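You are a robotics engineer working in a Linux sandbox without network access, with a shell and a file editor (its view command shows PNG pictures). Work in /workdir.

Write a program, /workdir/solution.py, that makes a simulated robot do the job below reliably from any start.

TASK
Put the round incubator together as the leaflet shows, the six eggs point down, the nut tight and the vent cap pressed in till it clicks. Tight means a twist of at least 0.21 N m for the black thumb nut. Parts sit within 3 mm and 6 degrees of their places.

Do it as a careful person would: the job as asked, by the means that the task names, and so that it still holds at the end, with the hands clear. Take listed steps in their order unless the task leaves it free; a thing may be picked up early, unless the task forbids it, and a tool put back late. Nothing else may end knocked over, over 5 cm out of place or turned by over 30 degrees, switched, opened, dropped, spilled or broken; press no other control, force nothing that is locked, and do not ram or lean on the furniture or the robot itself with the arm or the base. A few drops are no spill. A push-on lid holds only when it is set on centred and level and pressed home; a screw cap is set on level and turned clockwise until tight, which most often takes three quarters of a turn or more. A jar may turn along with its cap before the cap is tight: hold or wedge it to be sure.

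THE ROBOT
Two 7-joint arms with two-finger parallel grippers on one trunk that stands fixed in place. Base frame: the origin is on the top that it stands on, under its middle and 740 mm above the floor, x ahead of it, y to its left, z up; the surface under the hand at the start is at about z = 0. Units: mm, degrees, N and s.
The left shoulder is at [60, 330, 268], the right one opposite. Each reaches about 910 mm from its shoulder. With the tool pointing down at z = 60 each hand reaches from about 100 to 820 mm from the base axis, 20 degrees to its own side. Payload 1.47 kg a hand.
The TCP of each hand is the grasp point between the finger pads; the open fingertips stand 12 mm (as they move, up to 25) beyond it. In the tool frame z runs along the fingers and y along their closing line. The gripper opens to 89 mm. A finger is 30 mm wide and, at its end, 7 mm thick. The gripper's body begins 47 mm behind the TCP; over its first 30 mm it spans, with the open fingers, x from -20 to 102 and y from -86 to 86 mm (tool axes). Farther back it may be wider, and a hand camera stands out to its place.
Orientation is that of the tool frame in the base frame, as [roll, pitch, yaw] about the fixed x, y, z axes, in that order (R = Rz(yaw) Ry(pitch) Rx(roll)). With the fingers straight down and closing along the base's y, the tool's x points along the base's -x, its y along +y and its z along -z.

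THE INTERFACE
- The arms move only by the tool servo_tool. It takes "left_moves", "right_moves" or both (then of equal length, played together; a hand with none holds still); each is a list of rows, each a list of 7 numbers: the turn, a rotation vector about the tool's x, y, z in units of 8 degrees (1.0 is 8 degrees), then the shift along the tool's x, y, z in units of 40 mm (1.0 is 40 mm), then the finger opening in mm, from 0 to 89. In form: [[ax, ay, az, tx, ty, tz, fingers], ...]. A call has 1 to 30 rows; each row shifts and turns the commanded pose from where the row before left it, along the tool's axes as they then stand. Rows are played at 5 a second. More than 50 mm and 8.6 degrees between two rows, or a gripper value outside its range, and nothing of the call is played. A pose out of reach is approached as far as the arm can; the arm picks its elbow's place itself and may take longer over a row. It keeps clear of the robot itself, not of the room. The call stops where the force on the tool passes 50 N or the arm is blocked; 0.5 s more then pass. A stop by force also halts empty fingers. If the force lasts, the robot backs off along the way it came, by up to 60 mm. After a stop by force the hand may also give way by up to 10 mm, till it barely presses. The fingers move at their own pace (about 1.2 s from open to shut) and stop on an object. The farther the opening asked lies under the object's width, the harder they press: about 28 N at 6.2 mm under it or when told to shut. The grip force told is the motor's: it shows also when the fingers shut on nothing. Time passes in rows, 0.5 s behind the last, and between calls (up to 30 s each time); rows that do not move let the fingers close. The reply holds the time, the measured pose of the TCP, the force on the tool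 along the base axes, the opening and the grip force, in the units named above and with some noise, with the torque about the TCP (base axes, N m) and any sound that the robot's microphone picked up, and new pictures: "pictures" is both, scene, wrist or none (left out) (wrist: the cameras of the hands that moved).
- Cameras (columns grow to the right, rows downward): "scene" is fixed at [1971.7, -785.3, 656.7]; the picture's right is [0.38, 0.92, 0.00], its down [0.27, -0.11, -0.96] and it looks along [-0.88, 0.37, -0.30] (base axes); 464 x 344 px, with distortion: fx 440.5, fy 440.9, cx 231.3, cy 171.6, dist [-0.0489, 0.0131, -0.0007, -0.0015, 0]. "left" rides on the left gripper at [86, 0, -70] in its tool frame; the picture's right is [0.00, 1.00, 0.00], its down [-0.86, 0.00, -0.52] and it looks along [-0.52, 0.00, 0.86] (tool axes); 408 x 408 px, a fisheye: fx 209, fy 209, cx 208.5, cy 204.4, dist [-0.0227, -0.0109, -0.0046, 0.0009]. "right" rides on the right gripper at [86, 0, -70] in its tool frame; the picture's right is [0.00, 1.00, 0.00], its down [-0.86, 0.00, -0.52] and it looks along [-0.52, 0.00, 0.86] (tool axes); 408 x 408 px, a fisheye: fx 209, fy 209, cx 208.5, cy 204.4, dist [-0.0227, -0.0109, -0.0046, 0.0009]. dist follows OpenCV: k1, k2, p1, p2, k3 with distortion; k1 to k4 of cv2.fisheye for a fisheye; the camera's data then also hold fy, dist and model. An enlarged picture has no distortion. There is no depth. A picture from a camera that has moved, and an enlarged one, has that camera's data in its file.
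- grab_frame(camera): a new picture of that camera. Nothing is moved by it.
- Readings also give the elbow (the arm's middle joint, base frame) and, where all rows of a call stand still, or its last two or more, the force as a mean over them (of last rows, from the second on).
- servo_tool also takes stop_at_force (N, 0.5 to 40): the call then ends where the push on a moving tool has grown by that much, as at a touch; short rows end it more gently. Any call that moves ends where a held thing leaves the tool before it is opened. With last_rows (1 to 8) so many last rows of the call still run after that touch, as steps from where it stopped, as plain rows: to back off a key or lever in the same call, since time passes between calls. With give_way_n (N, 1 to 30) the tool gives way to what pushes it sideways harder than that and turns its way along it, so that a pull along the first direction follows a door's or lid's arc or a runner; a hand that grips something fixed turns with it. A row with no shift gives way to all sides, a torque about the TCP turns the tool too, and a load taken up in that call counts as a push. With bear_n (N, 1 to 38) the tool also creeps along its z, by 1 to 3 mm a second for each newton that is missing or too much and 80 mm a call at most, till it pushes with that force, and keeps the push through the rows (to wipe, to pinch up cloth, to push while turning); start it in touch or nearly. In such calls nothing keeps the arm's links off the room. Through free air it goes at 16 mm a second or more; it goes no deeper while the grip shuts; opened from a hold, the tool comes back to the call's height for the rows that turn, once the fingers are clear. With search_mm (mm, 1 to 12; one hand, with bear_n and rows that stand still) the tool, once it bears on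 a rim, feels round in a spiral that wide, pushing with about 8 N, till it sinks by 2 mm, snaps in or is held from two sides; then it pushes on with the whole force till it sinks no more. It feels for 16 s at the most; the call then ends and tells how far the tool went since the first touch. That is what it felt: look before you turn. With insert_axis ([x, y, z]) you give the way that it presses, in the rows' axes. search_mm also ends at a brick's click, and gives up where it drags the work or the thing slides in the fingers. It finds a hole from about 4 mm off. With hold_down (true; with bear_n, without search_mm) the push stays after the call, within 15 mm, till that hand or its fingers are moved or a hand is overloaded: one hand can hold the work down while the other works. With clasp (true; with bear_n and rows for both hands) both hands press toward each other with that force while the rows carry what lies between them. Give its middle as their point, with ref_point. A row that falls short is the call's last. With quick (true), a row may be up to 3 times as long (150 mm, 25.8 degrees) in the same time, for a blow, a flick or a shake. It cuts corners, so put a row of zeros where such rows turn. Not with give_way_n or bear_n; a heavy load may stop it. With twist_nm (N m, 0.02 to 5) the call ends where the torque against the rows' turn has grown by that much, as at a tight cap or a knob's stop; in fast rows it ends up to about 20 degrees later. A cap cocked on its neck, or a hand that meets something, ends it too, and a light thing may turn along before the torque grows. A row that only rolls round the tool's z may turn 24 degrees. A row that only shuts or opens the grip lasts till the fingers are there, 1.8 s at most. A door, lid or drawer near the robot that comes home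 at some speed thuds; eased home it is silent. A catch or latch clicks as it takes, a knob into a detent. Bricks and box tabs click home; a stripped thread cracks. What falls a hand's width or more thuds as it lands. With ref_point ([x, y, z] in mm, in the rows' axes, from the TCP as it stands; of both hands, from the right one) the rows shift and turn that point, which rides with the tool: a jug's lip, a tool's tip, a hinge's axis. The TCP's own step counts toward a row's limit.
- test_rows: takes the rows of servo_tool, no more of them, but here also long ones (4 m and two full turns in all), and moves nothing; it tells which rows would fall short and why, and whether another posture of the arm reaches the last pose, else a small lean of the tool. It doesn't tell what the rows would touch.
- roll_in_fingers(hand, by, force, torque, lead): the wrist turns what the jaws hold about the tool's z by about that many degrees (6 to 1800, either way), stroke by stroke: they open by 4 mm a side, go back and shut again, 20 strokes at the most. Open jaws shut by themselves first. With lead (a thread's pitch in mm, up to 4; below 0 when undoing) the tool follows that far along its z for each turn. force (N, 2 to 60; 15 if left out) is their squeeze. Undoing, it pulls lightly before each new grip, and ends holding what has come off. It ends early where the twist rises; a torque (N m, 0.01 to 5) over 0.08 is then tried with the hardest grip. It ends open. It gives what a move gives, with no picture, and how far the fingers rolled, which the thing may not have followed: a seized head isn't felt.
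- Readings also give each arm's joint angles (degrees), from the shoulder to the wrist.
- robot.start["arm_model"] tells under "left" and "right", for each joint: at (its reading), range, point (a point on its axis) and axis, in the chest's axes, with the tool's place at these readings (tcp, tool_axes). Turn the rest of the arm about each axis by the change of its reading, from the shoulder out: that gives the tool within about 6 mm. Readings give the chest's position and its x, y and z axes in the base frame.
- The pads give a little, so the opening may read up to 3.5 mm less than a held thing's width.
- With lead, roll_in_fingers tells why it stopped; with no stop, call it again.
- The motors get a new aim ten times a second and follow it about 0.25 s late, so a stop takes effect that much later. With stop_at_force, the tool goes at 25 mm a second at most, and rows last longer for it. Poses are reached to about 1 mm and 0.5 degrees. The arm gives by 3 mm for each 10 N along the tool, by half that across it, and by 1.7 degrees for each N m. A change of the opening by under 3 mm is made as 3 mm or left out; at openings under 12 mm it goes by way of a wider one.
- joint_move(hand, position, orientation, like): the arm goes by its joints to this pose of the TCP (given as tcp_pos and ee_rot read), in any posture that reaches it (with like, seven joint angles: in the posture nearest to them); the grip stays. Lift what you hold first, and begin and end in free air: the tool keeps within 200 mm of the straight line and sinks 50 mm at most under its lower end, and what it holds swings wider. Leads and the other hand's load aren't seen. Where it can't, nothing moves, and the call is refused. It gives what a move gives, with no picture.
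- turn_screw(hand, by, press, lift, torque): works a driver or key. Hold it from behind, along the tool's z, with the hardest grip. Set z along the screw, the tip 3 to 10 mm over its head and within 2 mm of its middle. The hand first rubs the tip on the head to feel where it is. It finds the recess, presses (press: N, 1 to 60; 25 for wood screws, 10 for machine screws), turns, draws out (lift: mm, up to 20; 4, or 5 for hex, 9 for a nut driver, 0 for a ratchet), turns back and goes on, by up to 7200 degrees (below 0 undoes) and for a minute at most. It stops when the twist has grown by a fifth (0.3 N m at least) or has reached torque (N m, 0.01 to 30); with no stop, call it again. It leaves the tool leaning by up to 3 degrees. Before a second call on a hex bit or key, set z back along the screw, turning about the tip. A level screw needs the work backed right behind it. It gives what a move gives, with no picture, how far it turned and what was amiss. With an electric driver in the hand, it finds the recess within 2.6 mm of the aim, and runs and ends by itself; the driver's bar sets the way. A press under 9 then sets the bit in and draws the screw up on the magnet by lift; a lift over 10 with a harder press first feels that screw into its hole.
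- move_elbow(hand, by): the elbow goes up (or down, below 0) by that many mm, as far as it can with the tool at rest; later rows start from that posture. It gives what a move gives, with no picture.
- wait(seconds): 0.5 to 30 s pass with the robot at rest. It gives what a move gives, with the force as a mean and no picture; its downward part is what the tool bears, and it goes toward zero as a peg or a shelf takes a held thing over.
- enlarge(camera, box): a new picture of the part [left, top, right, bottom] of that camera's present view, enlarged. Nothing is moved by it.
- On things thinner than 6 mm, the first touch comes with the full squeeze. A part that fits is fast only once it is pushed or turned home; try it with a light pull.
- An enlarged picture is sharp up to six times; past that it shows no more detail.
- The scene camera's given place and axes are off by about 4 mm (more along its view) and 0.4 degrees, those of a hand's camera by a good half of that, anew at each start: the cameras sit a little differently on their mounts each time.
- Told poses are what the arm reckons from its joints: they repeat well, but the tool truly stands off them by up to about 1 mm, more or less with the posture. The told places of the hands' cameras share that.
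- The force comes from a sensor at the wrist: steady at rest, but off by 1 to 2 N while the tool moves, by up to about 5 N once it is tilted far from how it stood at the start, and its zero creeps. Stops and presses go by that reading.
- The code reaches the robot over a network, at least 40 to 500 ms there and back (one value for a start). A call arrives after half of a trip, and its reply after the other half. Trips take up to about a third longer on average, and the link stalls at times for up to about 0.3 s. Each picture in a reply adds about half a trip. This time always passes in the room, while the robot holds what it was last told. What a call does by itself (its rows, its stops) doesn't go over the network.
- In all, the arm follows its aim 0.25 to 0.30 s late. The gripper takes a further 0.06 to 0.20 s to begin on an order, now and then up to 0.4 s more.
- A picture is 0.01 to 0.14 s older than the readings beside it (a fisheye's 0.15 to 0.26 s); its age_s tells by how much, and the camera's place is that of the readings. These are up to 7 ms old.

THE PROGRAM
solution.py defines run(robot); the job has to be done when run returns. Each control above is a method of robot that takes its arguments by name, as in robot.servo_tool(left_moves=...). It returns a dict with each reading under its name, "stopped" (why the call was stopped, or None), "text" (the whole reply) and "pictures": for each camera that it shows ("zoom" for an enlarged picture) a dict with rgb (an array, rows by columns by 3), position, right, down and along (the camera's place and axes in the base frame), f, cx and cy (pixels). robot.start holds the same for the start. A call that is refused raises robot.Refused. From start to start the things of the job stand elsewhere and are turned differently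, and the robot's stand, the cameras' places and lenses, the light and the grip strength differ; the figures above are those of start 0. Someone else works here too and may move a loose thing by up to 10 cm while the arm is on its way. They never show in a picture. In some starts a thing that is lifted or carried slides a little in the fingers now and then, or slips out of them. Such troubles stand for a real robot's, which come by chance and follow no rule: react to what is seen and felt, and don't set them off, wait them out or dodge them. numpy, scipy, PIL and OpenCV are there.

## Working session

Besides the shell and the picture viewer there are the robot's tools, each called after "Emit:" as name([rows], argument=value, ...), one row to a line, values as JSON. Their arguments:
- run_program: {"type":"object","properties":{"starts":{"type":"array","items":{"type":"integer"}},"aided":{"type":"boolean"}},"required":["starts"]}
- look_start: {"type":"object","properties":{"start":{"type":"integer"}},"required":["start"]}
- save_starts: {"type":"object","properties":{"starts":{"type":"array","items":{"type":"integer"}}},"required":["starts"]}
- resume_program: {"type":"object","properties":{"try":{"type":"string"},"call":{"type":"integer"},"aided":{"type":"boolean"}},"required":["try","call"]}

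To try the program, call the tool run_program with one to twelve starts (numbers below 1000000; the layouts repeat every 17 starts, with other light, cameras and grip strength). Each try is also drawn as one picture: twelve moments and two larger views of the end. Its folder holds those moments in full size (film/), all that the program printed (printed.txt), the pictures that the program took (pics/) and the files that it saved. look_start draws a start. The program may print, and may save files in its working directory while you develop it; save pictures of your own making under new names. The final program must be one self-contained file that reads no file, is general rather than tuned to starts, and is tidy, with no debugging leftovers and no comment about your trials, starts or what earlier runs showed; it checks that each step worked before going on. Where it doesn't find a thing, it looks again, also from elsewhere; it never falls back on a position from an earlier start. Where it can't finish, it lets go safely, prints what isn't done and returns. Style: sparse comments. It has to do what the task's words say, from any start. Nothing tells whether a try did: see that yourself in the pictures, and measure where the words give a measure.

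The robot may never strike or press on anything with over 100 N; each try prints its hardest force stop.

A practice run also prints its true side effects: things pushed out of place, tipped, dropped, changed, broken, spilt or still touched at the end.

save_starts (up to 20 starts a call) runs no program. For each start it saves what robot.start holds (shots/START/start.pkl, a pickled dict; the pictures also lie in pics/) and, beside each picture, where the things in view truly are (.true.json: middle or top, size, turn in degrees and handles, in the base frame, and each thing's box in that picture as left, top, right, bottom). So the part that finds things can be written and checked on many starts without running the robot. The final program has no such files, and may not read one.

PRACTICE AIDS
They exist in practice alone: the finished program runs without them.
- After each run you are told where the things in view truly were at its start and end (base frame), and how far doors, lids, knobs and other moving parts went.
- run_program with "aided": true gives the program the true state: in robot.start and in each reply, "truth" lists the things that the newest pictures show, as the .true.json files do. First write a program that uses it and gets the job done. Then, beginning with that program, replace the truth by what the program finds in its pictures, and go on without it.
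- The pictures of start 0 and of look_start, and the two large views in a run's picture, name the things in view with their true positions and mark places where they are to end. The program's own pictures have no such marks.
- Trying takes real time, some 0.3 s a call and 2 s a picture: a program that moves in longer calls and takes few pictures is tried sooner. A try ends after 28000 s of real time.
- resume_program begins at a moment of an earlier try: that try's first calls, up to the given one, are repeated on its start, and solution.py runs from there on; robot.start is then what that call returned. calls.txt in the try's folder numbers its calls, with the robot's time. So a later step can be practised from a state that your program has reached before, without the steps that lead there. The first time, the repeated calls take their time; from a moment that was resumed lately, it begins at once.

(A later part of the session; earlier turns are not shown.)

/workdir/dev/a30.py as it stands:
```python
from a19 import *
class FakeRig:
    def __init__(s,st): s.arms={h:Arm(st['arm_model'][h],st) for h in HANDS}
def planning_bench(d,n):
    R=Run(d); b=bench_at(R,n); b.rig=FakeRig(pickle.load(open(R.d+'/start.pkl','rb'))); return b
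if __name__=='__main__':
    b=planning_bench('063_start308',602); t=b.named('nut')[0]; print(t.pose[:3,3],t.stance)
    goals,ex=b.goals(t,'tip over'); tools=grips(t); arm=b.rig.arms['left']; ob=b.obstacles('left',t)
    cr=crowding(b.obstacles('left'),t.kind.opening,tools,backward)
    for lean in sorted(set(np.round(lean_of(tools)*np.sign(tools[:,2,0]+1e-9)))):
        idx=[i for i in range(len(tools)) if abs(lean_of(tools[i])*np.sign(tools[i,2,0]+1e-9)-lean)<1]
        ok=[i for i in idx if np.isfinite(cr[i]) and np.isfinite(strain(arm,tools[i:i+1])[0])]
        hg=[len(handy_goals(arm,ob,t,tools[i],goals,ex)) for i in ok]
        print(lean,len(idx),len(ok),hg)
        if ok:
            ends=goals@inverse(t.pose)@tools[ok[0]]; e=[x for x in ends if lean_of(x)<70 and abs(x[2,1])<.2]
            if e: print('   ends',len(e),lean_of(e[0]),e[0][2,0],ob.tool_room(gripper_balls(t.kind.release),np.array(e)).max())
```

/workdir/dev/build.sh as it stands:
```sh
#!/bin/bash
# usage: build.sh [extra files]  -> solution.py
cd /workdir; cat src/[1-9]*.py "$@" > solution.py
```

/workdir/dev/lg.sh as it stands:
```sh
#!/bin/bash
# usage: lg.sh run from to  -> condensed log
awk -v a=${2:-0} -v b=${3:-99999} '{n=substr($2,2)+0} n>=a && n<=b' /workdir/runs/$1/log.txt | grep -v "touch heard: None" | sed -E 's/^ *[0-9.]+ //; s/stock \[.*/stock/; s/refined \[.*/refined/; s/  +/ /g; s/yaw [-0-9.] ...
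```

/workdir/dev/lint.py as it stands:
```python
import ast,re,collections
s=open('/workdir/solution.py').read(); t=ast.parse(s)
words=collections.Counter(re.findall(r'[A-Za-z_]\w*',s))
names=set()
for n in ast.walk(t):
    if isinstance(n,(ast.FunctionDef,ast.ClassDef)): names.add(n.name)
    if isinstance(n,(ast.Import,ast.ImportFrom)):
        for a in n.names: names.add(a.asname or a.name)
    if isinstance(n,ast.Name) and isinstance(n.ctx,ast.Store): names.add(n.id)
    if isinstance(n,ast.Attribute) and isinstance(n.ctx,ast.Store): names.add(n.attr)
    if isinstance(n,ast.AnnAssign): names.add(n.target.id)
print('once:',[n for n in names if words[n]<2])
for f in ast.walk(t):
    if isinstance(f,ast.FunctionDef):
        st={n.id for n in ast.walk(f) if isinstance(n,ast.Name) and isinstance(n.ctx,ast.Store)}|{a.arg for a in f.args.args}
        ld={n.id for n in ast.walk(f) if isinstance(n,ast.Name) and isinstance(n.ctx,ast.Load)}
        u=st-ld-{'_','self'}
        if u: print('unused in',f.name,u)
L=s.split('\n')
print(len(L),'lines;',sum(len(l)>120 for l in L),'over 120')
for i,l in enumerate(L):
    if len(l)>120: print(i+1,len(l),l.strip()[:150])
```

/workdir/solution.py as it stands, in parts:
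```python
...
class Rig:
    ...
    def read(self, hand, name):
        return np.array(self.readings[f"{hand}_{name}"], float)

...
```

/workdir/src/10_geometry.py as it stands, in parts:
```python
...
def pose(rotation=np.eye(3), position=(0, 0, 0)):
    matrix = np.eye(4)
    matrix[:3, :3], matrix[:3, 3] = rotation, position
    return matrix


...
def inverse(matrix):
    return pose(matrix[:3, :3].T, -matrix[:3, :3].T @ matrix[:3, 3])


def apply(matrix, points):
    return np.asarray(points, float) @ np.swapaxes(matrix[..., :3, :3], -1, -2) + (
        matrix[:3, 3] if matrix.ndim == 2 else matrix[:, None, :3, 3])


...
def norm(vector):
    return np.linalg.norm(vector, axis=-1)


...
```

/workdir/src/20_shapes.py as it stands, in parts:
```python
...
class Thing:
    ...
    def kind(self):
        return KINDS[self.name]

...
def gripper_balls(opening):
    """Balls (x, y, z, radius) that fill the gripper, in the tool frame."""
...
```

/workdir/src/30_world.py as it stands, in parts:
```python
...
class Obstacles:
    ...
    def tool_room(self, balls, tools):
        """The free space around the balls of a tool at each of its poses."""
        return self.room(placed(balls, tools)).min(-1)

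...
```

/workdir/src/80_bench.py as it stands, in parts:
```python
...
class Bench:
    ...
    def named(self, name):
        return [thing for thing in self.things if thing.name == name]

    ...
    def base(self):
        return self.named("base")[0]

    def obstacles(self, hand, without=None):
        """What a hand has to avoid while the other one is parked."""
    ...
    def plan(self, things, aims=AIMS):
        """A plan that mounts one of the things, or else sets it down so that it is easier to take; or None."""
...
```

```bash
cd /workdir; sed -n 55,80p src/70_planning.py; grep -n '"base"' -A6 src/20_shapes.py | head -30; cat > dev/a46.py <<'E'
from a30 import *
b=planning_bench('074_start1019',152); t=min(b.named('pot'),key=lambda t:norm(t.pose[:3,3]-(200,239,0)))
p=b.plan([t]); end=p.goal@p.grasp
print(np.round(end,2)); print('base',b.base.pose[:3,3])
print('post in tool', [np.round(apply(inverse(end), b.base.pose[:3,3]+(0,0,z)),1) for z in (60,80,90,100)])
ob=b.obstacles(p.hand,t); balls=gripper_balls(t.kind.release)
r=[float(ob.tool_room(bl[None],end)) for bl in balls]
for i in np.argsort(r)[:6]: print(balls[i],round(r[i],1))
print(b.base.kind.solids)
E
cd dev; python a46.py; cd ..; dev/lg.sh 074_start1019 200 260 | grep -i "plan\|lower" | cut -c1-200
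```

```text
    stretch = norm(wrists)
    roll = np.abs(wrapped(bearing(wrists.T) - bearing(-tools[:, :3, 1].T) + 90))
    awkward = (np.maximum(stretch - 640, 0) / 3 + np.maximum(275 - stretch, 0) / 3 + stretch / 100 + roll / 40
               + np.maximum(roll - 130, 0) / 3)
    return np.where((stretch > 728) | (stretch < 248) | (roll > 162), np.inf, awkward)


def crowding(obstacles, opening, tools, way_out):
    """How tight it is around open fingers at the tool poses and on their way out."""
    balls = gripper_balls(opening)
    tight = np.where(obstacles.tool_room(balls, tools) < 0.5, np.inf, 0.0)
    if np.isfinite(tight).any():
        free = np.isfinite(tight)
        room = np.min([obstacles.tool_room(balls, way_out(tools[free], d)) for d in (9, 25, 50, BACK_OFF)], 0)
        tight[free] = np.where(room < 1.5, np.inf, 90 / np.clip(room, 1, 9) - 10)
    return tight


def aversion(thing, hand, tools):
    """An extra cost for tool poses that are like those which have failed on a thing."""
    costs = 0
    for bad in (tool for tried, tool in thing.refused if tried == hand):
        likeness = norm((tools - bad)[:, :3, :3].reshape(-1, 9))
        costs += np.where(likeness < 0.1, np.inf, np.interp(likeness, (0.2, 1), (40, 6)))
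    return costs

51:    "base": Kind("teal", [(100.3, 0), (100.3, 56)],
52-                 [(95.85, 54.4, 0, 0), (18.8, 41.2, 0, 0)] + [(26.15, 21.5, *c) for c in RINGS],
53-                 [(0, 0, 0, 100, 0, 14, 0), (0, 0, 89, 100, 0, 48, 0), (0, 0, 95, 100, 0, 56, 0),
54-                  (0, 0, 0, 19, 0, 42, 0), (0, 0, 0, 7, 0, 70, 0), (0, 0, 0, 3, 70, 92, 0)]
55-                 + [(*c, 22, 26, 0, 21.5, 0) for c in RINGS] + [(102, y, 0, 16, 0, 46, 0) for y in (-24, 0, 24)],
56-                 turns=3),
57-    "pot": Kind("blue", [(19.4, 0), (21.08, 1.2), (21.08, 25)], [(21.08, 25, 0, 0), (18, 25, 0, 0)],
--
89:GUIDES = {"pot": "base", "carousel": "base", "nut": "carousel", "egg": "carousel", "dome": "carousel", "cap": "dome"}
90:COUNTS = {"base": 1, "carousel": 1, "dome": 1, "pot": 3, "cap": 1, "egg": 6, "nut": 1}
91-
92-# The leaflet's stand, seen from the side as (y, z): the front edge, the board's top and the foot's rear edge.
93-STAND = np.array([(-96.5, 1.5), (53, 265), (96.5, 1.5)])
94-STAND_HALF_WIDTH = 210
95-STAND_OPENING = 56
96-
[[  -0.23   -0.97    0.1   297.48]
 [  -0.88    0.26    0.39 -229.28]
 [  -0.41    0.     -0.91   49.17]
 [   0.      0.      0.      1.  ]]
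base [ 335.06 -188.97    0.  ]
post in tool [array([-48.8, -26. ,   9.9]), array([-56.9, -26. ,  -8.4]), array([-61. , -26. , -17.5]), array([-65.1, -26. , -26.7])]
[  0.    38.5  -21.53  14.  ] 1.5
[ 12.   -29.    18.97   3.5 ] 3.2
[12.   29.   18.97  3.5 ] 3.2
[ 12.    29.   -10.53   3.5 ] 4.1
[ 4.   33.5  -4.53  5.  ] 4.3
[12.   29.    2.47  3.5 ] 5.0
[(0, 0, 0, 100, 0, 14, 0), (0, 0, 89, 100, 0, 48, 0), (0, 0, 95, 100, 0, 56, 0), (0, 0, 0, 19, 0, 42, 0), (0, 0, 0, 7, 0, 70, 0), (0, 0, 0, 3, 70, 92, 0), (np.float64(52.0), np.float64(0.0), 22, 26, 0, 21.5, 0), (np.float64(-25.99999999999999), np.float64(45.03332099679081), 22, 26, 0, 21.5, 0), (np.float64(-26.00000000000002), np.float64(-45.03332099679079), 22, 26, 0, 21.5, 0), (102, -24, 0, 16, 0, 46, 0), (102, 0, 0, 16, 0, 46, 0), (102, 24, 0, 16, 0, 46, 0)]
#200 lower [ 1.25 1.99 12.4 ] [-0.1 2.2 0.9]
#210 lower [ 1.27 0.1 11.29] [ 0. -0.2 -0.1]
#219 lower [ 0.73 -0.18 0.09] [0.7 0.7 0.3]
#221 PLAN pot right [380.7 -0.2 0. ] tilt 0.0 lean 0 heading 45 -> [ 301.3 -222. 13.5] tilt 0.0 final
#240 lower [0.11 0.21 0.69] [-0.7 0. 0.5]
#243 PLAN carousel left [232.3 57.4 0. ] tilt 0.0 lean 0 heading -35 -> [ 336.3 -186.7 42. ] tilt 0.0 final
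```

```bash
cd /workdir; sed -n 1,3p runs/074_start1019/calls.txt | cut -c1-300; grep -E "^ *(16[5-9]|17[4-8]|18[5-9])\b" runs/074_start1019/calls.txt | cut -c1-260; grep -E "#(16[5-9]|17[4-8]) " runs/074_start1019/log.txt | cut -c1-260; ls runs/074_start1019/film runs/074_start1019/pics | head -30
```

```text
1 1.3 s servo_tool
2 3.0 s servo_tool
3 6.9 s joint_move
165 286.6 s servo_tool
166 287.9 s servo_tool
167 289.4 s servo_tool
168 291.4 s servo_tool
169 292.8 s servo_tool
174 298.7 s servo_tool
175 300.0 s servo_tool
176 301.2 s servo_tool
177 302.8 s servo_tool
178 304.7 s servo_tool
185 313.4 s servo_tool
186 314.7 s servo_tool
187 316.3 s servo_tool
188 318.2 s servo_tool
189 320.2 s servo_tool
 289.4 #167     servo_tool {'stop_at_force': 4.5} stopped: stopped in row 4 (left hand): touch heard: None
 289.4 #167       truth water pot [299.0, -225.0, 34.0] tilt 0 yaw 84.0
 291.4 #168     servo_tool {'stop_at_force': 4.5} stopped: stopped in row 6 (left hand): touch heard: None
 291.4 #168   lower [ 0.82 -0.   11.91] [-0.4  0.9  1.5]
 302.8 #177     servo_tool {'stop_at_force': 4.5} stopped: stopped in row 4 (left hand): touch heard: None
 304.7 #178     servo_tool {'stop_at_force': 4.5} stopped: stopped in row 6 (left hand): touch heard: None
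 304.7 #178       truth water pot [301.0, -223.0, 38.0] tilt 0 yaw 85.0
 304.7 #178   lower [ 2.34  1.07 11.69] [0.3 1.6 0.6]
runs/074_start1019/film:
00_0s.png
01_38s.png
02_85s.png
03_112s.png
04_175s.png
05_242s.png
06_342s.png
07_472s.png
08_688s.png
09_805s.png
10_940s.png
11_1050s.png

runs/074_start1019/pics:
000_left.json
000_left.png
000_right.json
000_right.png
000_scene.json
000_scene.png
009_left.json
009_left.png
012_left.json
012_left.png
016_left.json
016_left.png
019_left.json
019_left.png
023_left.json
```

```bash
cd /workdir; dev/build.sh; python dev/lint.py; wc -l solution.py; grep -n "#" solution.py | cut -c1-170; grep -n "open(\|pickle\|import \|truth\|print(" solution.py
```

```text
once: []
2377 lines; 0 over 120
2376 solution.py
33:# ---------------------------------------------------------------- geometry
133:# ---------------------------------------------------------------- the parts
138:    outline: list                   # (radius, height) of the coloured body of revolution
139:    rims: list                      # (radius, height, x, y) of sharp circles, seen from below only at height 0
140:    solids: list                    # (x, y, inner radius, outer radius, bottom, top, rounding)
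141:    width: float = 0                # where it is gripped
144:    tips: tuple = (0, 0)            # height of the fingertips on it in an upright and in a leaning grasp
145:    lead: float = 8                 # how far over its seat it meets its guide
146:    sag: float = 14                 # room that is left under it in case it slides in the fingers
147:    turns: int = 0                  # how many of its turns look alike; 0 for all
148:    lies: tuple = ()                # the tilts at which it can lie on its side
222:# The leaflet's stand, seen from the side as (y, z): the front edge, the board's top and the foot's rear edge.
232:    seat: np.ndarray = None                         # its pose in the base's frame, once it is mounted
233:    refused: list = field(default_factory=list)     # tool poses that did not work where it lies now
260:# ---------------------------------------------------------------- the robot
307:        self.shoulder, self.sense = self.points[0], np.sign(self.axes[0, 2])    # the arms are mirror images
369:# ---------------------------------------------------------------- the room
449:# ---------------------------------------------------------------- pictures
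451:WOOD = np.array([0.30, -0.31])      # the table's log(red / green) and log(blue / green) in neutral light
509:        self.blockers = ()          # solids that may stand between the camera and what is looked for
613:# ---------------------------------------------------------------- fitting shapes to edges
615:SLACK = 0.6         # how far the views from different postures of an arm disagree
733:    # Close views from different postures of the arm may each be off by a little.
780:# ---------------------------------------------------------------- finding things
1018:# ---------------------------------------------------------------- the controls
1029:        self.crashes = 0            # how often something was heard to break
1132:# ---------------------------------------------------------------- planning
1134:HIGH = 400          # at this height the hands are clear of everything on the table
1135:BACK_OFF = 75       # from here a hand looks at what it is about to grip
1136:PUSH = 70           # how far a thing is pushed if the fingers cannot get around it
1137:STRIDE = 36         # the longest step with a thing in the hand
1138:HANDOVER = (450, 0, 460)    # where the dome goes from hand to hand
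1139:CELL = 15           # the spacing of the places through which ways are sought
1147:    grasp: np.ndarray       # the tool in the thing's frame
1148:    entry: tuple            # the pose that the hand comes down from, and the arm's posture there
1150:    goal: np.ndarray        # the thing's pose at the end
1471:# ---------------------------------------------------------------- what is known of the table
1480:BERTH = 55          # how far the robot keeps its arms from each other
1481:DOUBTFUL = 3.5      # a part that seems to lean more than this in one view is looked at from other sides
1482:ASKEW = 4.5         # a part that still leans more than this may be out of tolerance
1492:        self.counts = dict(COUNTS)  # of the things that are whole
1493:        self.mistakes = []          # things as they were thought to lie where they were then not found
1554:            lift = (aim == "tip over") * max(0, 21 - thing.kind.radius)     # the fingers reach below a small part
1597:        hollows = foot[foot[:, 2] > 22] * (1, 1, 0)       # a part may be hidden here
1719:# ---------------------------------------------------------------- the job
1722:SEATED = 4.5        # a part that stops higher than this over its seat is not in
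1724:NUT_HOME = 76       # the nut's height when it is run down
1726:TIGHT = 0.29        # N m, with a margin for the noise in the readings
1734:        self.load = None            # the working hand and the thing that it holds
1735:        self.held = None            # that thing's pose in the tool frame
1736:        self.missed = {}            # things that were not found in their places, and by which hand
1737:        self.side_views = {}        # of things that have fallen over and were not touched since
1738:        self.unchecked = set()      # mounted parts that were seen from one side only, or may have been knocked
1739:        self.base_seen = False      # whether the base was looked for since the last part went on
1740:        self.searches = 0           # how often since then no part was found that could be taken
1741:        self.stand_home = None      # where the leaflet's stand belongs, once it has been lifted aside
1743:    # Getting about with empty hands
1799:    # Looking
1974:    # Handling
2197:    # The steps
5:from contextlib import contextmanager, suppress
6:from copy import copy
7:from dataclasses import dataclass, field
8:from itertools import product
10:import cv2
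11:import numpy as np
12:from scipy.ndimage import maximum_filter1d
13:from scipy.sparse import coo_matrix
14:from scipy.sparse.csgraph import dijkstra
15:from scipy.spatial import KDTree
16:from scipy.spatial.transform import Rotation, Slerp
2096:            print(trouble)
2376:    print("Not done: " + "; ".join(undone) if undone else "The incubator is put together.")
```

```bash
cd /workdir; python - <<'E'
import ast
t=ast.parse(open('solution.py').read())
print(ast.get_docstring(t))
for n in ast.walk(t):
    if isinstance(n,(ast.FunctionDef,ast.ClassDef)) and ast.get_docstring(n): print(n.name+':',ast.get_docstring(n).replace('\n',' '))
E
```

```text
Puts the round incubator together: pots, carousel, thumb nut, eggs, dome and vent cap.

Poses are 4 x 4 matrices in the base frame; lengths are in mm and angles in degrees.
Trouble: A step did not work out.
Missing: A hand did not find a thing in its place.
nudged: The pose shifted by change[:3] and turned about its own origin by change[3:], along the base axes.
spaced: The poses after the first along straight lines through the waypoints, at most so many mm and degrees apart.
pointing_down: Tool orientation with the camera's side towards heading, leaning so that this side rises.
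gap: Horizontal distance between two poses.
fingertip: How far the fingertips stand beyond the TCP.
gripper_balls: Balls (x, y, z, radius) that fill the gripper, in the tool frame.
carried_balls: Balls that fill a thing that hangs by sag under its place, in the frame of the tool that holds it at grasp.
Arm: Kinematics of one arm.
solid_distances: Distance of each point from each upright ring with rounded edges.
stand_distances: Distance of each point from the leaflet's board, its foot and the struts between them.
placed: Balls in the tool frame, carried to one pose or to several.
Obstacles: What one hand has to keep clear of.
Eye: What has been learnt about one camera.
Lens: Where a camera stands and how it projects.
polygon: The corners of a round part's section.
silhouette: Points around a body as it is seen from the camera's place, with their tangents.
stand_marks: The edges of the leaflet's stand that its board does not hide from the camera's place.
marks_of: The edges that a thing should show in a picture: rows of a point and its tangent, in the thing's frame.
drawn: Where marks fall in a picture, and their normals there.
around: Poses shifted about in the plane of the first two axes, and turned about the third.
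search: Gives a thing the pose around its present one that lies best on the pictures' edges.
nearest_edges: How far along each normal the edge lies, and whether there is one.
freedoms: The ways in which a pose may change, each as large as is usual; the pivot is given from its origin.
tumbling: The freedoms of a thing that may lie any way.
fit: Moves a thing, and with calibrate the camera on its mount, onto the edges; gives the share that it meets.
Table: Where the table top reaches, and where it has been seen bare.
stand_points: Points on the stand's board and foot, and rows of a point and its tangent along their edges.
fit_stand: Fits the stand with its lowest corner on the table; gives a score for the edges that are met.
find_stand: The leaflet's stand: it is pale, has long straight edges, and no ground shows through it.
find_holder: The egg holder: a pale plate with six wells.
spots: The likeliest places where a kind of thing stands beside the others, as (score, position), best first.
match: Fits a thing near its supposed place, at its known height; gives the share of its edges that are met.
best_of: Gives a thing the best pose that is reached from one of the starts, without spinning it about its axis.
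match_on_table: Finds out whether a thing stands, lies or is upside down, and where exactly.
match_in_well: Finds out where an egg stands in the holder, and how it leans.
match_propped: Finds out where exactly a thing is that rests on others.
match_any_way: Finds out from several sides how a thing lies whose middle is about known.
Rig: The robot's controls in terms of poses and pictures.
Plan: How one hand takes a thing to a goal.
grips: Tool poses that grip a thing across its axis.
strain: How awkward tool poses are for an arm.
crowding: How tight it is around open fingers at the tool poses and on their way out.
aversion: An extra cost for tool poses that are like those which have failed on a thing.
passable: The arm's posture at the end of a path along which it stays clear and is not needlessly stretched, or None.
way_up: A straight way from start to a pose high over the table: that pose and the posture there, or None.
poses_between: The tool at table height at start, at end and at places around them, turned more like the nearer one.
clear_heights: How far each tool pose has to be lifted to be clear of the table, and how much more for the things on it.
cheapest_route: The indices of neighbouring places that lead from the first to the second, or None.
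way_across: A path that carries something to a pose over end, around things rather than over them; or None.
skimming: A path over the waypoints that is no higher than it has to be between the first and the last.
thinned: The path in steps that are as long as they can be without cutting its corners too closely.
way_over_rim: The path into the base on which an egg is least likely to fall far, or None.  It is best taken in between two cups: from the top of a cup it would tumble out over the rim.
way_in: How the arm gets down to a grip: its posture there and its entry; or None.
handy_goals: The few best goals for a thing that is held with the tool at this pose.
way_to: The path to the first of the goals to which a held thing can be carried, and that goal; or None.
plan_move: The handiest way to take a thing to one of the goals, each of which has an extra cost; or None.
plan_push: The handiest way for shut fingers to push a thing along the table to where there is more room; or None.
handing_over: An upright pose of a hand at its side of the hand-over, and a level one that has a tool point at that place.
plan_holding_out: The handiest way to lift the overturned dome by its rim and offer its knob to the other hand; or None.
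stand_grips: Tool poses that grip the top edge of the leaflet's board.
plan_stand_move: The handiest way to lift the leaflet's stand to one of the first goals, held near its middle; or None.
outlook: A pose high over the table, at a bearing towards the other arm and a distance from the shoulder.
Bench: The things on the table, and the plans for moving them.
resting: The pose in which it rests on the table, turned as given and with its middle over a place.
opening: How far the fingers open to take it; there is less room inside the base.
propped: Whether it could not rest like this on the bare table.
forward: The joints' points and axes, and the tool's pose.
solve: The nearest joint angles that reach the pose, or None.
posture: Joint angles for the pose with the elbow up, swung aside by swivel.
follow: The joint angles along a finely spaced path, or None.
link_balls: Balls that fill the links, from the wrist back to the shoulder.
room: The free space around each ball.
tool_room: The free space around the balls of a tool at each of its poses.
scale: Pixels to the millimetre.
hide: Marks the picture of a convex body as not to be used.
without: The same picture with the leaflet's stand hidden.
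edge_strength: How sharply the picture, or its share of a colour, changes along the normals; 0 where it is hidden.
learn_cast: Notes how the table's colour comes out in this camera.
share: How well each pixel fits a colour, from 0 to 1.
depth: How far inside the edge the points lie.
move: Goes straight from waypoint to waypoint; gives the last reply.
go: Moves through free air, and makes sure that the tool has arrived.
creep: Shifts the commanded pose a little along the base axes and turns it about the tool's z; gives the reply.
swing: Goes by the joints, high over the table.
frame: A hand camera's whole view, without the robot.
zoom: An enlarged view of a ball of space, without the fingers.
obstacles: What a hand has to avoid while the other one is parked.
blockers: The opaque solids around a thing.
free_places: Places on the bare table from where a hand can take the thing to the base, each with a cost.
goals: The poses in which a thing is mounted, stood up, tipped over or set down turned, and their costs.
plan: A plan that mounts one of the things, or else sets it down so that it is easier to take; or None.
plan_clearing: A plan that takes a mounted part out again because it hems in a fallen one; or None.
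plan_onward: A plan for what the hand already holds.
stand_places: Clear places for the leaflet's stand, the best first: close to home, or else well aside.
examine: Finds out how a loose thing rests, and where exactly; gives the share of its edges that are met.
book: Notes a thing as mounted if it sits in one of its seats.
follow: Moves the base and all that is mounted on it along with one of these parts.
sightings: The likeliest things of a kind that the views show beside the others.
take_stock: Finds the stand and all that is not mounted yet in views of the whole table.
refine: Measures everything in the same views again, now that the cameras are known better.
find_base: Looks for the base around its last place, by its uppermost large part; gives whether it was found.
glimpse: Moves a thing to the likeliest place nearby that a single view shows; gives whether there is one.
find_near: Looks from several sides for a thing that may lie any way, also on others; gives whether it is there.
approach: Goes to a pose over the table, straight if it is near and else by the entry, if it can go onward.
look_around: Whole and enlarged views of a thing, from as many as three sides.
views_of: Views of a thing from two sides at least, by this hand or else by the other; or none.
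calibrate: Finds how the camera sits on the hand, from views of the base or else of the carousel.
close_up: An enlarged view of a thing, or of its part around a centre.
locate: Finds out from close views how and where exactly a loose thing lies.
measure: The exact pose of a thing that should be within a few millimetres of its place, at its known height.
find_again: Looks for a thing that is not where it was: around the hand, on the base, and all over the table.
inspect: Looks from several sides for a thing on the base or at its own place; gives whether it may be there.
draw_back: Shifts the held thing out of the camera's view of what is under it; gives whether there is room for that.
check_guide: Measures anew where the base stands, by the part that takes the thing.
check_hold: Measures how the thing sits between the fingers.
take: Grips the plan's thing; gives False where it does not lie as the plan assumed.
height_over: How far the held thing is above its goal.
lower: Sets the held thing down at the goal; where it meets the rim of its guide, it tries places close around.
come_to_rim: Carries an egg along the low part of its path into the base; gives the safest way on from there.
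braced: Reports what goes wrong inside, and notes what has to be looked for.
unload: Sets down what is still held; by feel, and an egg on the spot, if it is not clear how it sits.
push: Pushes a thing clear of what it lies against.
take_over: Grips the knob of the dome that the other hand holds out.
turn_over: Passes the overturned dome from hand to hand, so that it hangs the right way up.
move_stand: Lifts the leaflet's stand home, or else aside.
free_parts: Lifts the leaflet's stand aside if it rests on something; gives whether that is not needed.
mount: Makes one move towards having all parts of a kind in their places; gives whether they are.
check_eggs: Looks at the eggs from several sides, as one view does not show every lean.
mount_dome: A dome that has fallen is taken off the base, and the eggs are checked again before it goes on.
hover_over: Brings the handier hand upright over a mounted thing; gives it and its pose at a height on that thing.
twist_firmly: Turns what is between the fingers on, bearing down so that the base stays; gives the largest twist.
persist: Repeats an action until it is done, and recovers from what goes wrong on the way.
assemble: Takes the leaflet's steps in order; gives those that are not done.
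```

Emit:
run_program(starts=[1022,1023,1024,1025,1026,1027])

```text
start 1022: the program ran to its end; ended at 886 s after 506 calls; force stops 0; side effects: none; picture: runs/080_start1022/film.png
truly, at the start (base frame, mm): round incubator base middle [480.0, 53.0, 46.0], turned -180.0 degrees; water pot middle [502.0, 239.0, 13.0], turned 1.0 degrees; water pot middle [718.0, 87.0, 13.0], turned -44.0 degrees; water pot middle [815.0, 228.0, 13.0], turned 125.0 degrees; egg carousel middle [765.0, -65.0, 17.0], turned 95.0 degrees; hatching egg middle [372.0, 294.0, 27.0], turned 133.0 degrees; hatching egg middle [258.0, 60.0, 31.0], turned -180.0 degrees; hatching egg middle [256.0, 223.0, 27.0], turned 22.0 degrees; hatching egg middle [520.0, -99.0, 27.0], turned -21.0 degrees; hatching egg middle [84.0, 177.0, 27.0], turned 172.0 degrees; hatching egg middle [259.0, 290.0, 27.0], turned -88.0 degrees; clear dome middle [260.0, -90.0, 48.0], turned -180.0 degrees; black thumb nut middle [644.0, 101.0, 9.0], turned -101.0 degrees; vent cap middle [843.0, 138.0, 13.0], turned -120.0 degrees; leaflet middle [426.0, -307.0, 133.0], turned -178.0 degrees; hatching egg holder middle [257.0, 93.0, 13.0], turned -180.0 degrees
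truly, at the end (base frame, mm): round incubator base middle [522.0, 72.0, 46.0], turned 180.0 degrees; egg carousel middle [522.0, 63.0, 59.0], turned 120.0 degrees; hatching egg middle [552.0, 113.0, 73.0], turned 149.0 degrees; hatching egg middle [465.0, 63.0, 73.0], turned -180.0 degrees; hatching egg middle [581.0, 63.0, 73.0], turned 7.0 degrees; hatching egg middle [493.0, 14.0, 73.0], turned -20.0 degrees; hatching egg middle [550.0, 13.0, 73.0], turned 113.0 degrees; hatching egg middle [494.0, 113.0, 73.0], turned -29.0 degrees; clear dome middle [524.0, 63.0, 96.0], turned -180.0 degrees; black thumb nut middle [522.0, 64.0, 85.0], turned -155.0 degrees; vent cap middle [524.0, 63.0, 146.0], turned -134.0 degrees; leaflet middle [426.0, -307.0, 133.0], turned -178.0 degrees
the base is not where it was seen
the right hand did not get through: stopped in row 9 (right hand): the held thing left the tool; the commanded pose is now the measured one
The incubator is put together.

start 1023: the program ran to its end; ended at 882 s after 433 calls; force stops 0; side effects: none; picture: runs/080_start1023/film.png
truly, at the start (base frame, mm): round incubator base middle [430.0, 53.0, 46.0], turned -180.0 degrees; water pot middle [610.0, 189.0, 13.0], turned 73.0 degrees; water pot middle [825.0, 29.0, 13.0], turned -91.0 degrees; water pot middle [756.0, 196.0, 13.0], turned -143.0 degrees; egg carousel middle [649.0, 7.0, 17.0], turned -176.0 degrees; hatching egg middle [318.0, 234.0, 27.0], turned 72.0 degrees; hatching egg middle [415.0, 215.0, 27.0], turned 39.0 degrees; hatching egg middle [226.0, 311.0, 27.0], turned -21.0 degrees; hatching egg middle [367.0, -99.0, 27.0], turned -168.0 degrees; hatching egg middle [247.0, 216.0, 27.0],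 turned 28.0 degrees; hatching egg middle [50.0, 98.0, 27.0], turned -168.0 degrees; clear dome middle [210.0, -90.0, 48.0], turned -180.0 degrees; black thumb nut middle [786.0, -62.0, 9.0], turned 159.0 degrees; vent cap middle [469.0, -155.0, 13.0], turned 9.0 degrees; leaflet middle [405.0, -305.0, 133.0], turned -178.0 degrees; hatching egg holder middle [195.0, 100.0, 13.0], turned -180.0 degrees
truly, at the end (base frame, mm): round incubator base middle [430.0, 53.0, 46.0], turned 180.0 degrees; egg carousel middle [430.0, 45.0, 59.0], turned -180.0 degrees; hatching egg middle [460.0, 95.0, 73.0], turned 101.0 degrees; hatching egg middle [401.0, 95.0, 73.0], turned 23.0 degrees; hatching egg middle [373.0, 45.0, 73.0], turned -21.0 degrees; hatching egg middle [402.0, -6.0, 73.0], turned -152.0 degrees; hatching egg middle [489.0, 45.0, 73.0], turned 28.0 degrees; hatching egg middle [459.0, -6.0, 73.0], turned -169.0 degrees; clear dome middle [431.0, 44.0, 96.0], turned 165.0 degrees; black thumb nut middle [430.0, 45.0, 85.0], turned 176.0 degrees; vent cap middle [431.0, 44.0, 146.0], turned 25.0 degrees; leaflet middle [405.0, -305.0, 133.0], turned -178.0 degrees
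The incubator is put together.

start 1024: the program ran to its end; ended at 930 s after 462 calls; force stops 0; side effects: ri hatch5 broken; picture: runs/080_start1024/film.png
truly, at the start (base frame, mm): round incubator base middle [430.0, 53.0, 46.0], turned -180.0 degrees; water pot middle [456.0, 252.0, 13.0], turned 32.0 degrees; water pot middle [797.0, 97.0, 13.0], turned -179.0 degrees; water pot middle [871.0, 164.0, 13.0], turned -24.0 degrees; egg carousel middle [657.0, -79.0, 17.0], turned 175.0 degrees; hatching egg middle [429.0, -134.0, 27.0], turned 58.0 degrees; hatching egg middle [215.0, 322.0, 27.0], turned 36.0 degrees; hatching egg middle [129.0, 67.0, 31.0], turned 180.0 degrees; hatching egg middle [378.0, 215.0, 27.0], turned -148.0 degrees; hatching egg middle [356.0, 300.0, 27.0], turned 61.0 degrees; hatching egg middle [55.0, 91.0, 27.0], turned -169.0 degrees; clear dome middle [210.0, -98.0, 48.0], turned -174.0 degrees; black thumb nut middle [659.0, 75.0, 9.0], turned -3.0 degrees; vent cap middle [598.0, 79.0, 13.0], turned -73.0 degrees; leaflet middle [430.0, -319.0, 133.0], turned -180.0 degrees; hatching egg holder middle [195.0, 100.0, 13.0], turned 180.0 degrees
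truly, at the end (base frame, mm): round incubator base middle [430.0, 53.0, 46.0], turned 180.0 degrees; egg carousel middle [430.0, 45.0, 59.0], turned 180.0 degrees; hatching egg middle [401.0, -5.0, 73.0], turned 72.0 degrees; hatching egg middle [372.0, 45.0, 73.0], turned -68.0 degrees; hatching egg middle [459.0, -5.0, 73.0], turned -122.0 degrees; hatching egg middle [402.0, 96.0, 73.0], turned -164.0 degrees; hatching egg middle [459.0, 96.0, 73.0], turned 76.0 degrees; hatching egg middle [-1251.0, 10903.0, -60713.0], turned -163.0 degrees; clear dome middle [430.0, 45.0, 96.0], turned 174.0 degrees; black thumb nut middle [430.0, 45.0, 85.0], turned -22.0 degrees; vent cap middle [430.0, 45.0, 146.0], turned -74.0 degrees; leaflet middle [430.0, -319.0, 133.0], turned -180.0 degrees
the pot is not where it was expected
the left hand did not get through: stopped in row 5 (left hand): the held thing left the tool; the commanded pose is now the measured one
an egg has broken
Not done: replace the broken egg

start 1025: the program ran to its end; ended at 947 s after 520 calls; force stops 0; side effects: none; picture: runs/080_start1025/film.png
truly, at the start (base frame, mm): round incubator base middle [480.0, 53.0, 46.0], turned -180.0 degrees; water pot middle [357.0, 218.0, 13.0], turned -73.0 degrees; water pot middle [572.0, 261.0, 13.0], turned -156.0 degrees; water pot middle [746.0, 133.0, 13.0], turned 8.0 degrees; egg carousel middle [823.0, -28.0, 17.0], turned -67.0 degrees; hatching egg middle [459.0, -96.0, 27.0], turned 11.0 degrees; hatching egg middle [475.0, 277.0, 27.0], turned -92.0 degrees; hatching egg middle [224.0, 337.0, 27.0], turned 115.0 degrees; hatching egg middle [306.0, 129.0, 31.0], turned -179.0 degrees; hatching egg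 middle [131.0, 141.0, 27.0], turned 84.0 degrees; hatching egg middle [403.0, 292.0, 27.0], turned 27.0 degrees; clear dome middle [250.0, -96.0, 48.0], turned 172.0 degrees; black thumb nut middle [848.0, 124.0, 9.0], turned 61.0 degrees; vent cap middle [647.0, 156.0, 13.0], turned 19.0 degrees; leaflet middle [590.0, -253.0, 133.0], turned 180.0 degrees; hatching egg holder middle [240.0, 95.0, 13.0], turned -179.0 degrees
truly, at the end (base frame, mm): round incubator base middle [480.0, 53.0, 46.0], turned 180.0 degrees; egg carousel middle [480.0, 45.0, 59.0], turned -60.0 degrees; hatching egg middle [451.0, -4.0, 73.0], turned 10.0 degrees; hatching egg middle [510.0, 95.0, 73.0], turned -78.0 degrees; hatching egg middle [509.0, -5.0, 73.0], turned 129.0 degrees; hatching egg middle [423.0, 45.0, 73.0], turned -180.0 degrees; hatching egg middle [452.0, 95.0, 73.0], turned -139.0 degrees; hatching egg middle [538.0, 44.0, 73.0], turned -4.0 degrees; clear dome middle [480.0, 45.0, 96.0], turned 171.0 degrees; black thumb nut middle [480.0, 45.0, 85.0], turned 35.0 degrees; vent cap middle [480.0, 45.0, 146.0], turned 3.0 degrees; leaflet middle [590.0, -253.0, 133.0], turned 180.0 degrees
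the fingers did not close on the egg
The incubator is put together.

start 1026: the program ran to its end; ended at 1167 s after 666 calls; force stops 0; side effects: none; picture: runs/080_start1026/film.png
truly, at the start (base frame, mm): round incubator base middle [435.0, 85.0, 46.0], turned -172.0 degrees; water pot middle [595.0, 241.0, 13.0], turned 170.0 degrees; water pot middle [502.0, -127.0, 13.0], turned 63.0 degrees; water pot middle [898.0, 190.0, 13.0], turned -161.0 degrees; egg carousel middle [654.0, -11.0, 17.0], turned 179.0 degrees; hatching egg middle [412.0, -94.0, 27.0], turned 115.0 degrees; hatching egg middle [171.0, 58.0, 31.0], turned 179.0 degrees; hatching egg middle [350.0, 323.0, 27.0], turned -56.0 degrees; hatching egg middle [238.0, 123.0, 31.0], turned 179.0 degrees; hatching egg middle [177.0, 303.0, 27.0], turned -39.0 degrees; hatching egg middle [256.0, 319.0, 27.0], turned -48.0 degrees; clear dome middle [210.0, -90.0, 48.0], turned -180.0 degrees; black thumb nut middle [781.0, 136.0, 9.0], turned -108.0 degrees; vent cap middle [669.0, 275.0, 13.0], turned 100.0 degrees; hatching egg holder middle [172.0, 91.0, 13.0], turned 179.0 degrees; leaflet middle [857.0, 8.0, 149.0], turned 46.0 degrees
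truly, at the end (base frame, mm): round incubator base middle [435.0, 84.0, 46.0], turned -172.0 degrees; egg carousel middle [436.0, 76.0, 59.0], turned -173.0 degrees; hatching egg middle [413.0, 23.0, 73.0], turned 122.0 degrees; hatching egg middle [494.0, 83.0, 73.0], turned -144.0 degrees; hatching egg middle [459.0, 129.0, 73.0], turned -34.0 degrees; hatching egg middle [379.0, 69.0, 73.0], turned -174.0 degrees; hatching egg middle [471.0, 30.0, 73.0], turned 27.0 degrees; hatching egg middle [401.0, 123.0, 73.0], turned -67.0 degrees; clear dome middle [436.0, 78.0, 96.0], turned 172.0 degrees; black thumb nut middle [436.0, 77.0, 85.0], turned -145.0 degrees; vent cap middle [436.0, 78.0, 146.0], turned 83.0 degrees
the pot is not where it was expected
the left hand did not get through: stopped in row 7 (left hand): the held thing left the tool; the commanded pose is now the measured one
the left hand did not get through: stopped in row 11 (left hand): the held thing left the tool; the commanded pose is now the measured one
The incubator is put together.

start 1027: the program ran to its end; ended at 902 s after 489 calls; force stops 0; side effects: none; picture: runs/080_start1027/film.png
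truly, at the start (base frame, mm): round incubator base middle [380.0, 53.0, 46.0], turned -180.0 degrees; water pot middle [760.0, 37.0, 13.0], turned 32.0 degrees; water pot middle [414.0, 212.0, 13.0], turned -80.0 degrees; water pot middle [553.0, 299.0, 13.0], turned -170.0 degrees; egg carousel middle [614.0, 30.0, 17.0], turned 175.0 degrees; hatching egg middle [339.0, 223.0, 27.0], turned -148.0 degrees; hatching egg middle [145.0, 67.0, 31.0], turned -180.0 degrees; hatching egg middle [442.0, -123.0, 27.0], turned 70.0 degrees; hatching egg middle [499.0, 212.0, 27.0], turned -81.0 degrees; hatching egg middle [226.0, 244.0, 27.0], turned -68.0 degrees; hatching egg middle [62.0, 184.0, 27.0], turned 136.0 degrees; clear dome middle [166.0, -86.0, 48.0], turned 178.0 degrees; black thumb nut middle [741.0, 206.0, 9.0], turned -134.0 degrees; vent cap middle [846.0, 8.0, 13.0], turned -7.0 degrees; leaflet middle [400.0, -331.0, 133.0], turned 180.0 degrees; hatching egg holder middle [145.0, 100.0, 13.0], turned -180.0 degrees
truly, at the end (base frame, mm): round incubator base middle [380.0, 53.0, 46.0], turned 180.0 degrees; egg carousel middle [380.0, 45.0, 59.0], turned 180.0 degrees; hatching egg middle [351.0, 96.0, 73.0], turned -164.0 degrees; hatching egg middle [322.0, 45.0, 73.0], turned 176.0 degrees; hatching egg middle [351.0, -4.0, 73.0], turned 85.0 degrees; hatching egg middle [438.0, 45.0, 73.0], turned -96.0 degrees; hatching egg middle [410.0, 96.0, 73.0], turned -55.0 degrees; hatching egg middle [409.0, -5.0, 73.0], turned -179.0 degrees; clear dome middle [381.0, 46.0, 96.0], turned 177.0 degrees; black thumb nut middle [380.0, 45.0, 85.0], turned -162.0 degrees; vent cap middle [381.0, 46.0, 146.0], turned -9.0 degrees; leaflet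 middle [400.0, -331.0, 133.0], turned 180.0 degrees
the nut is not where it was expected
The incubator is put together.
```

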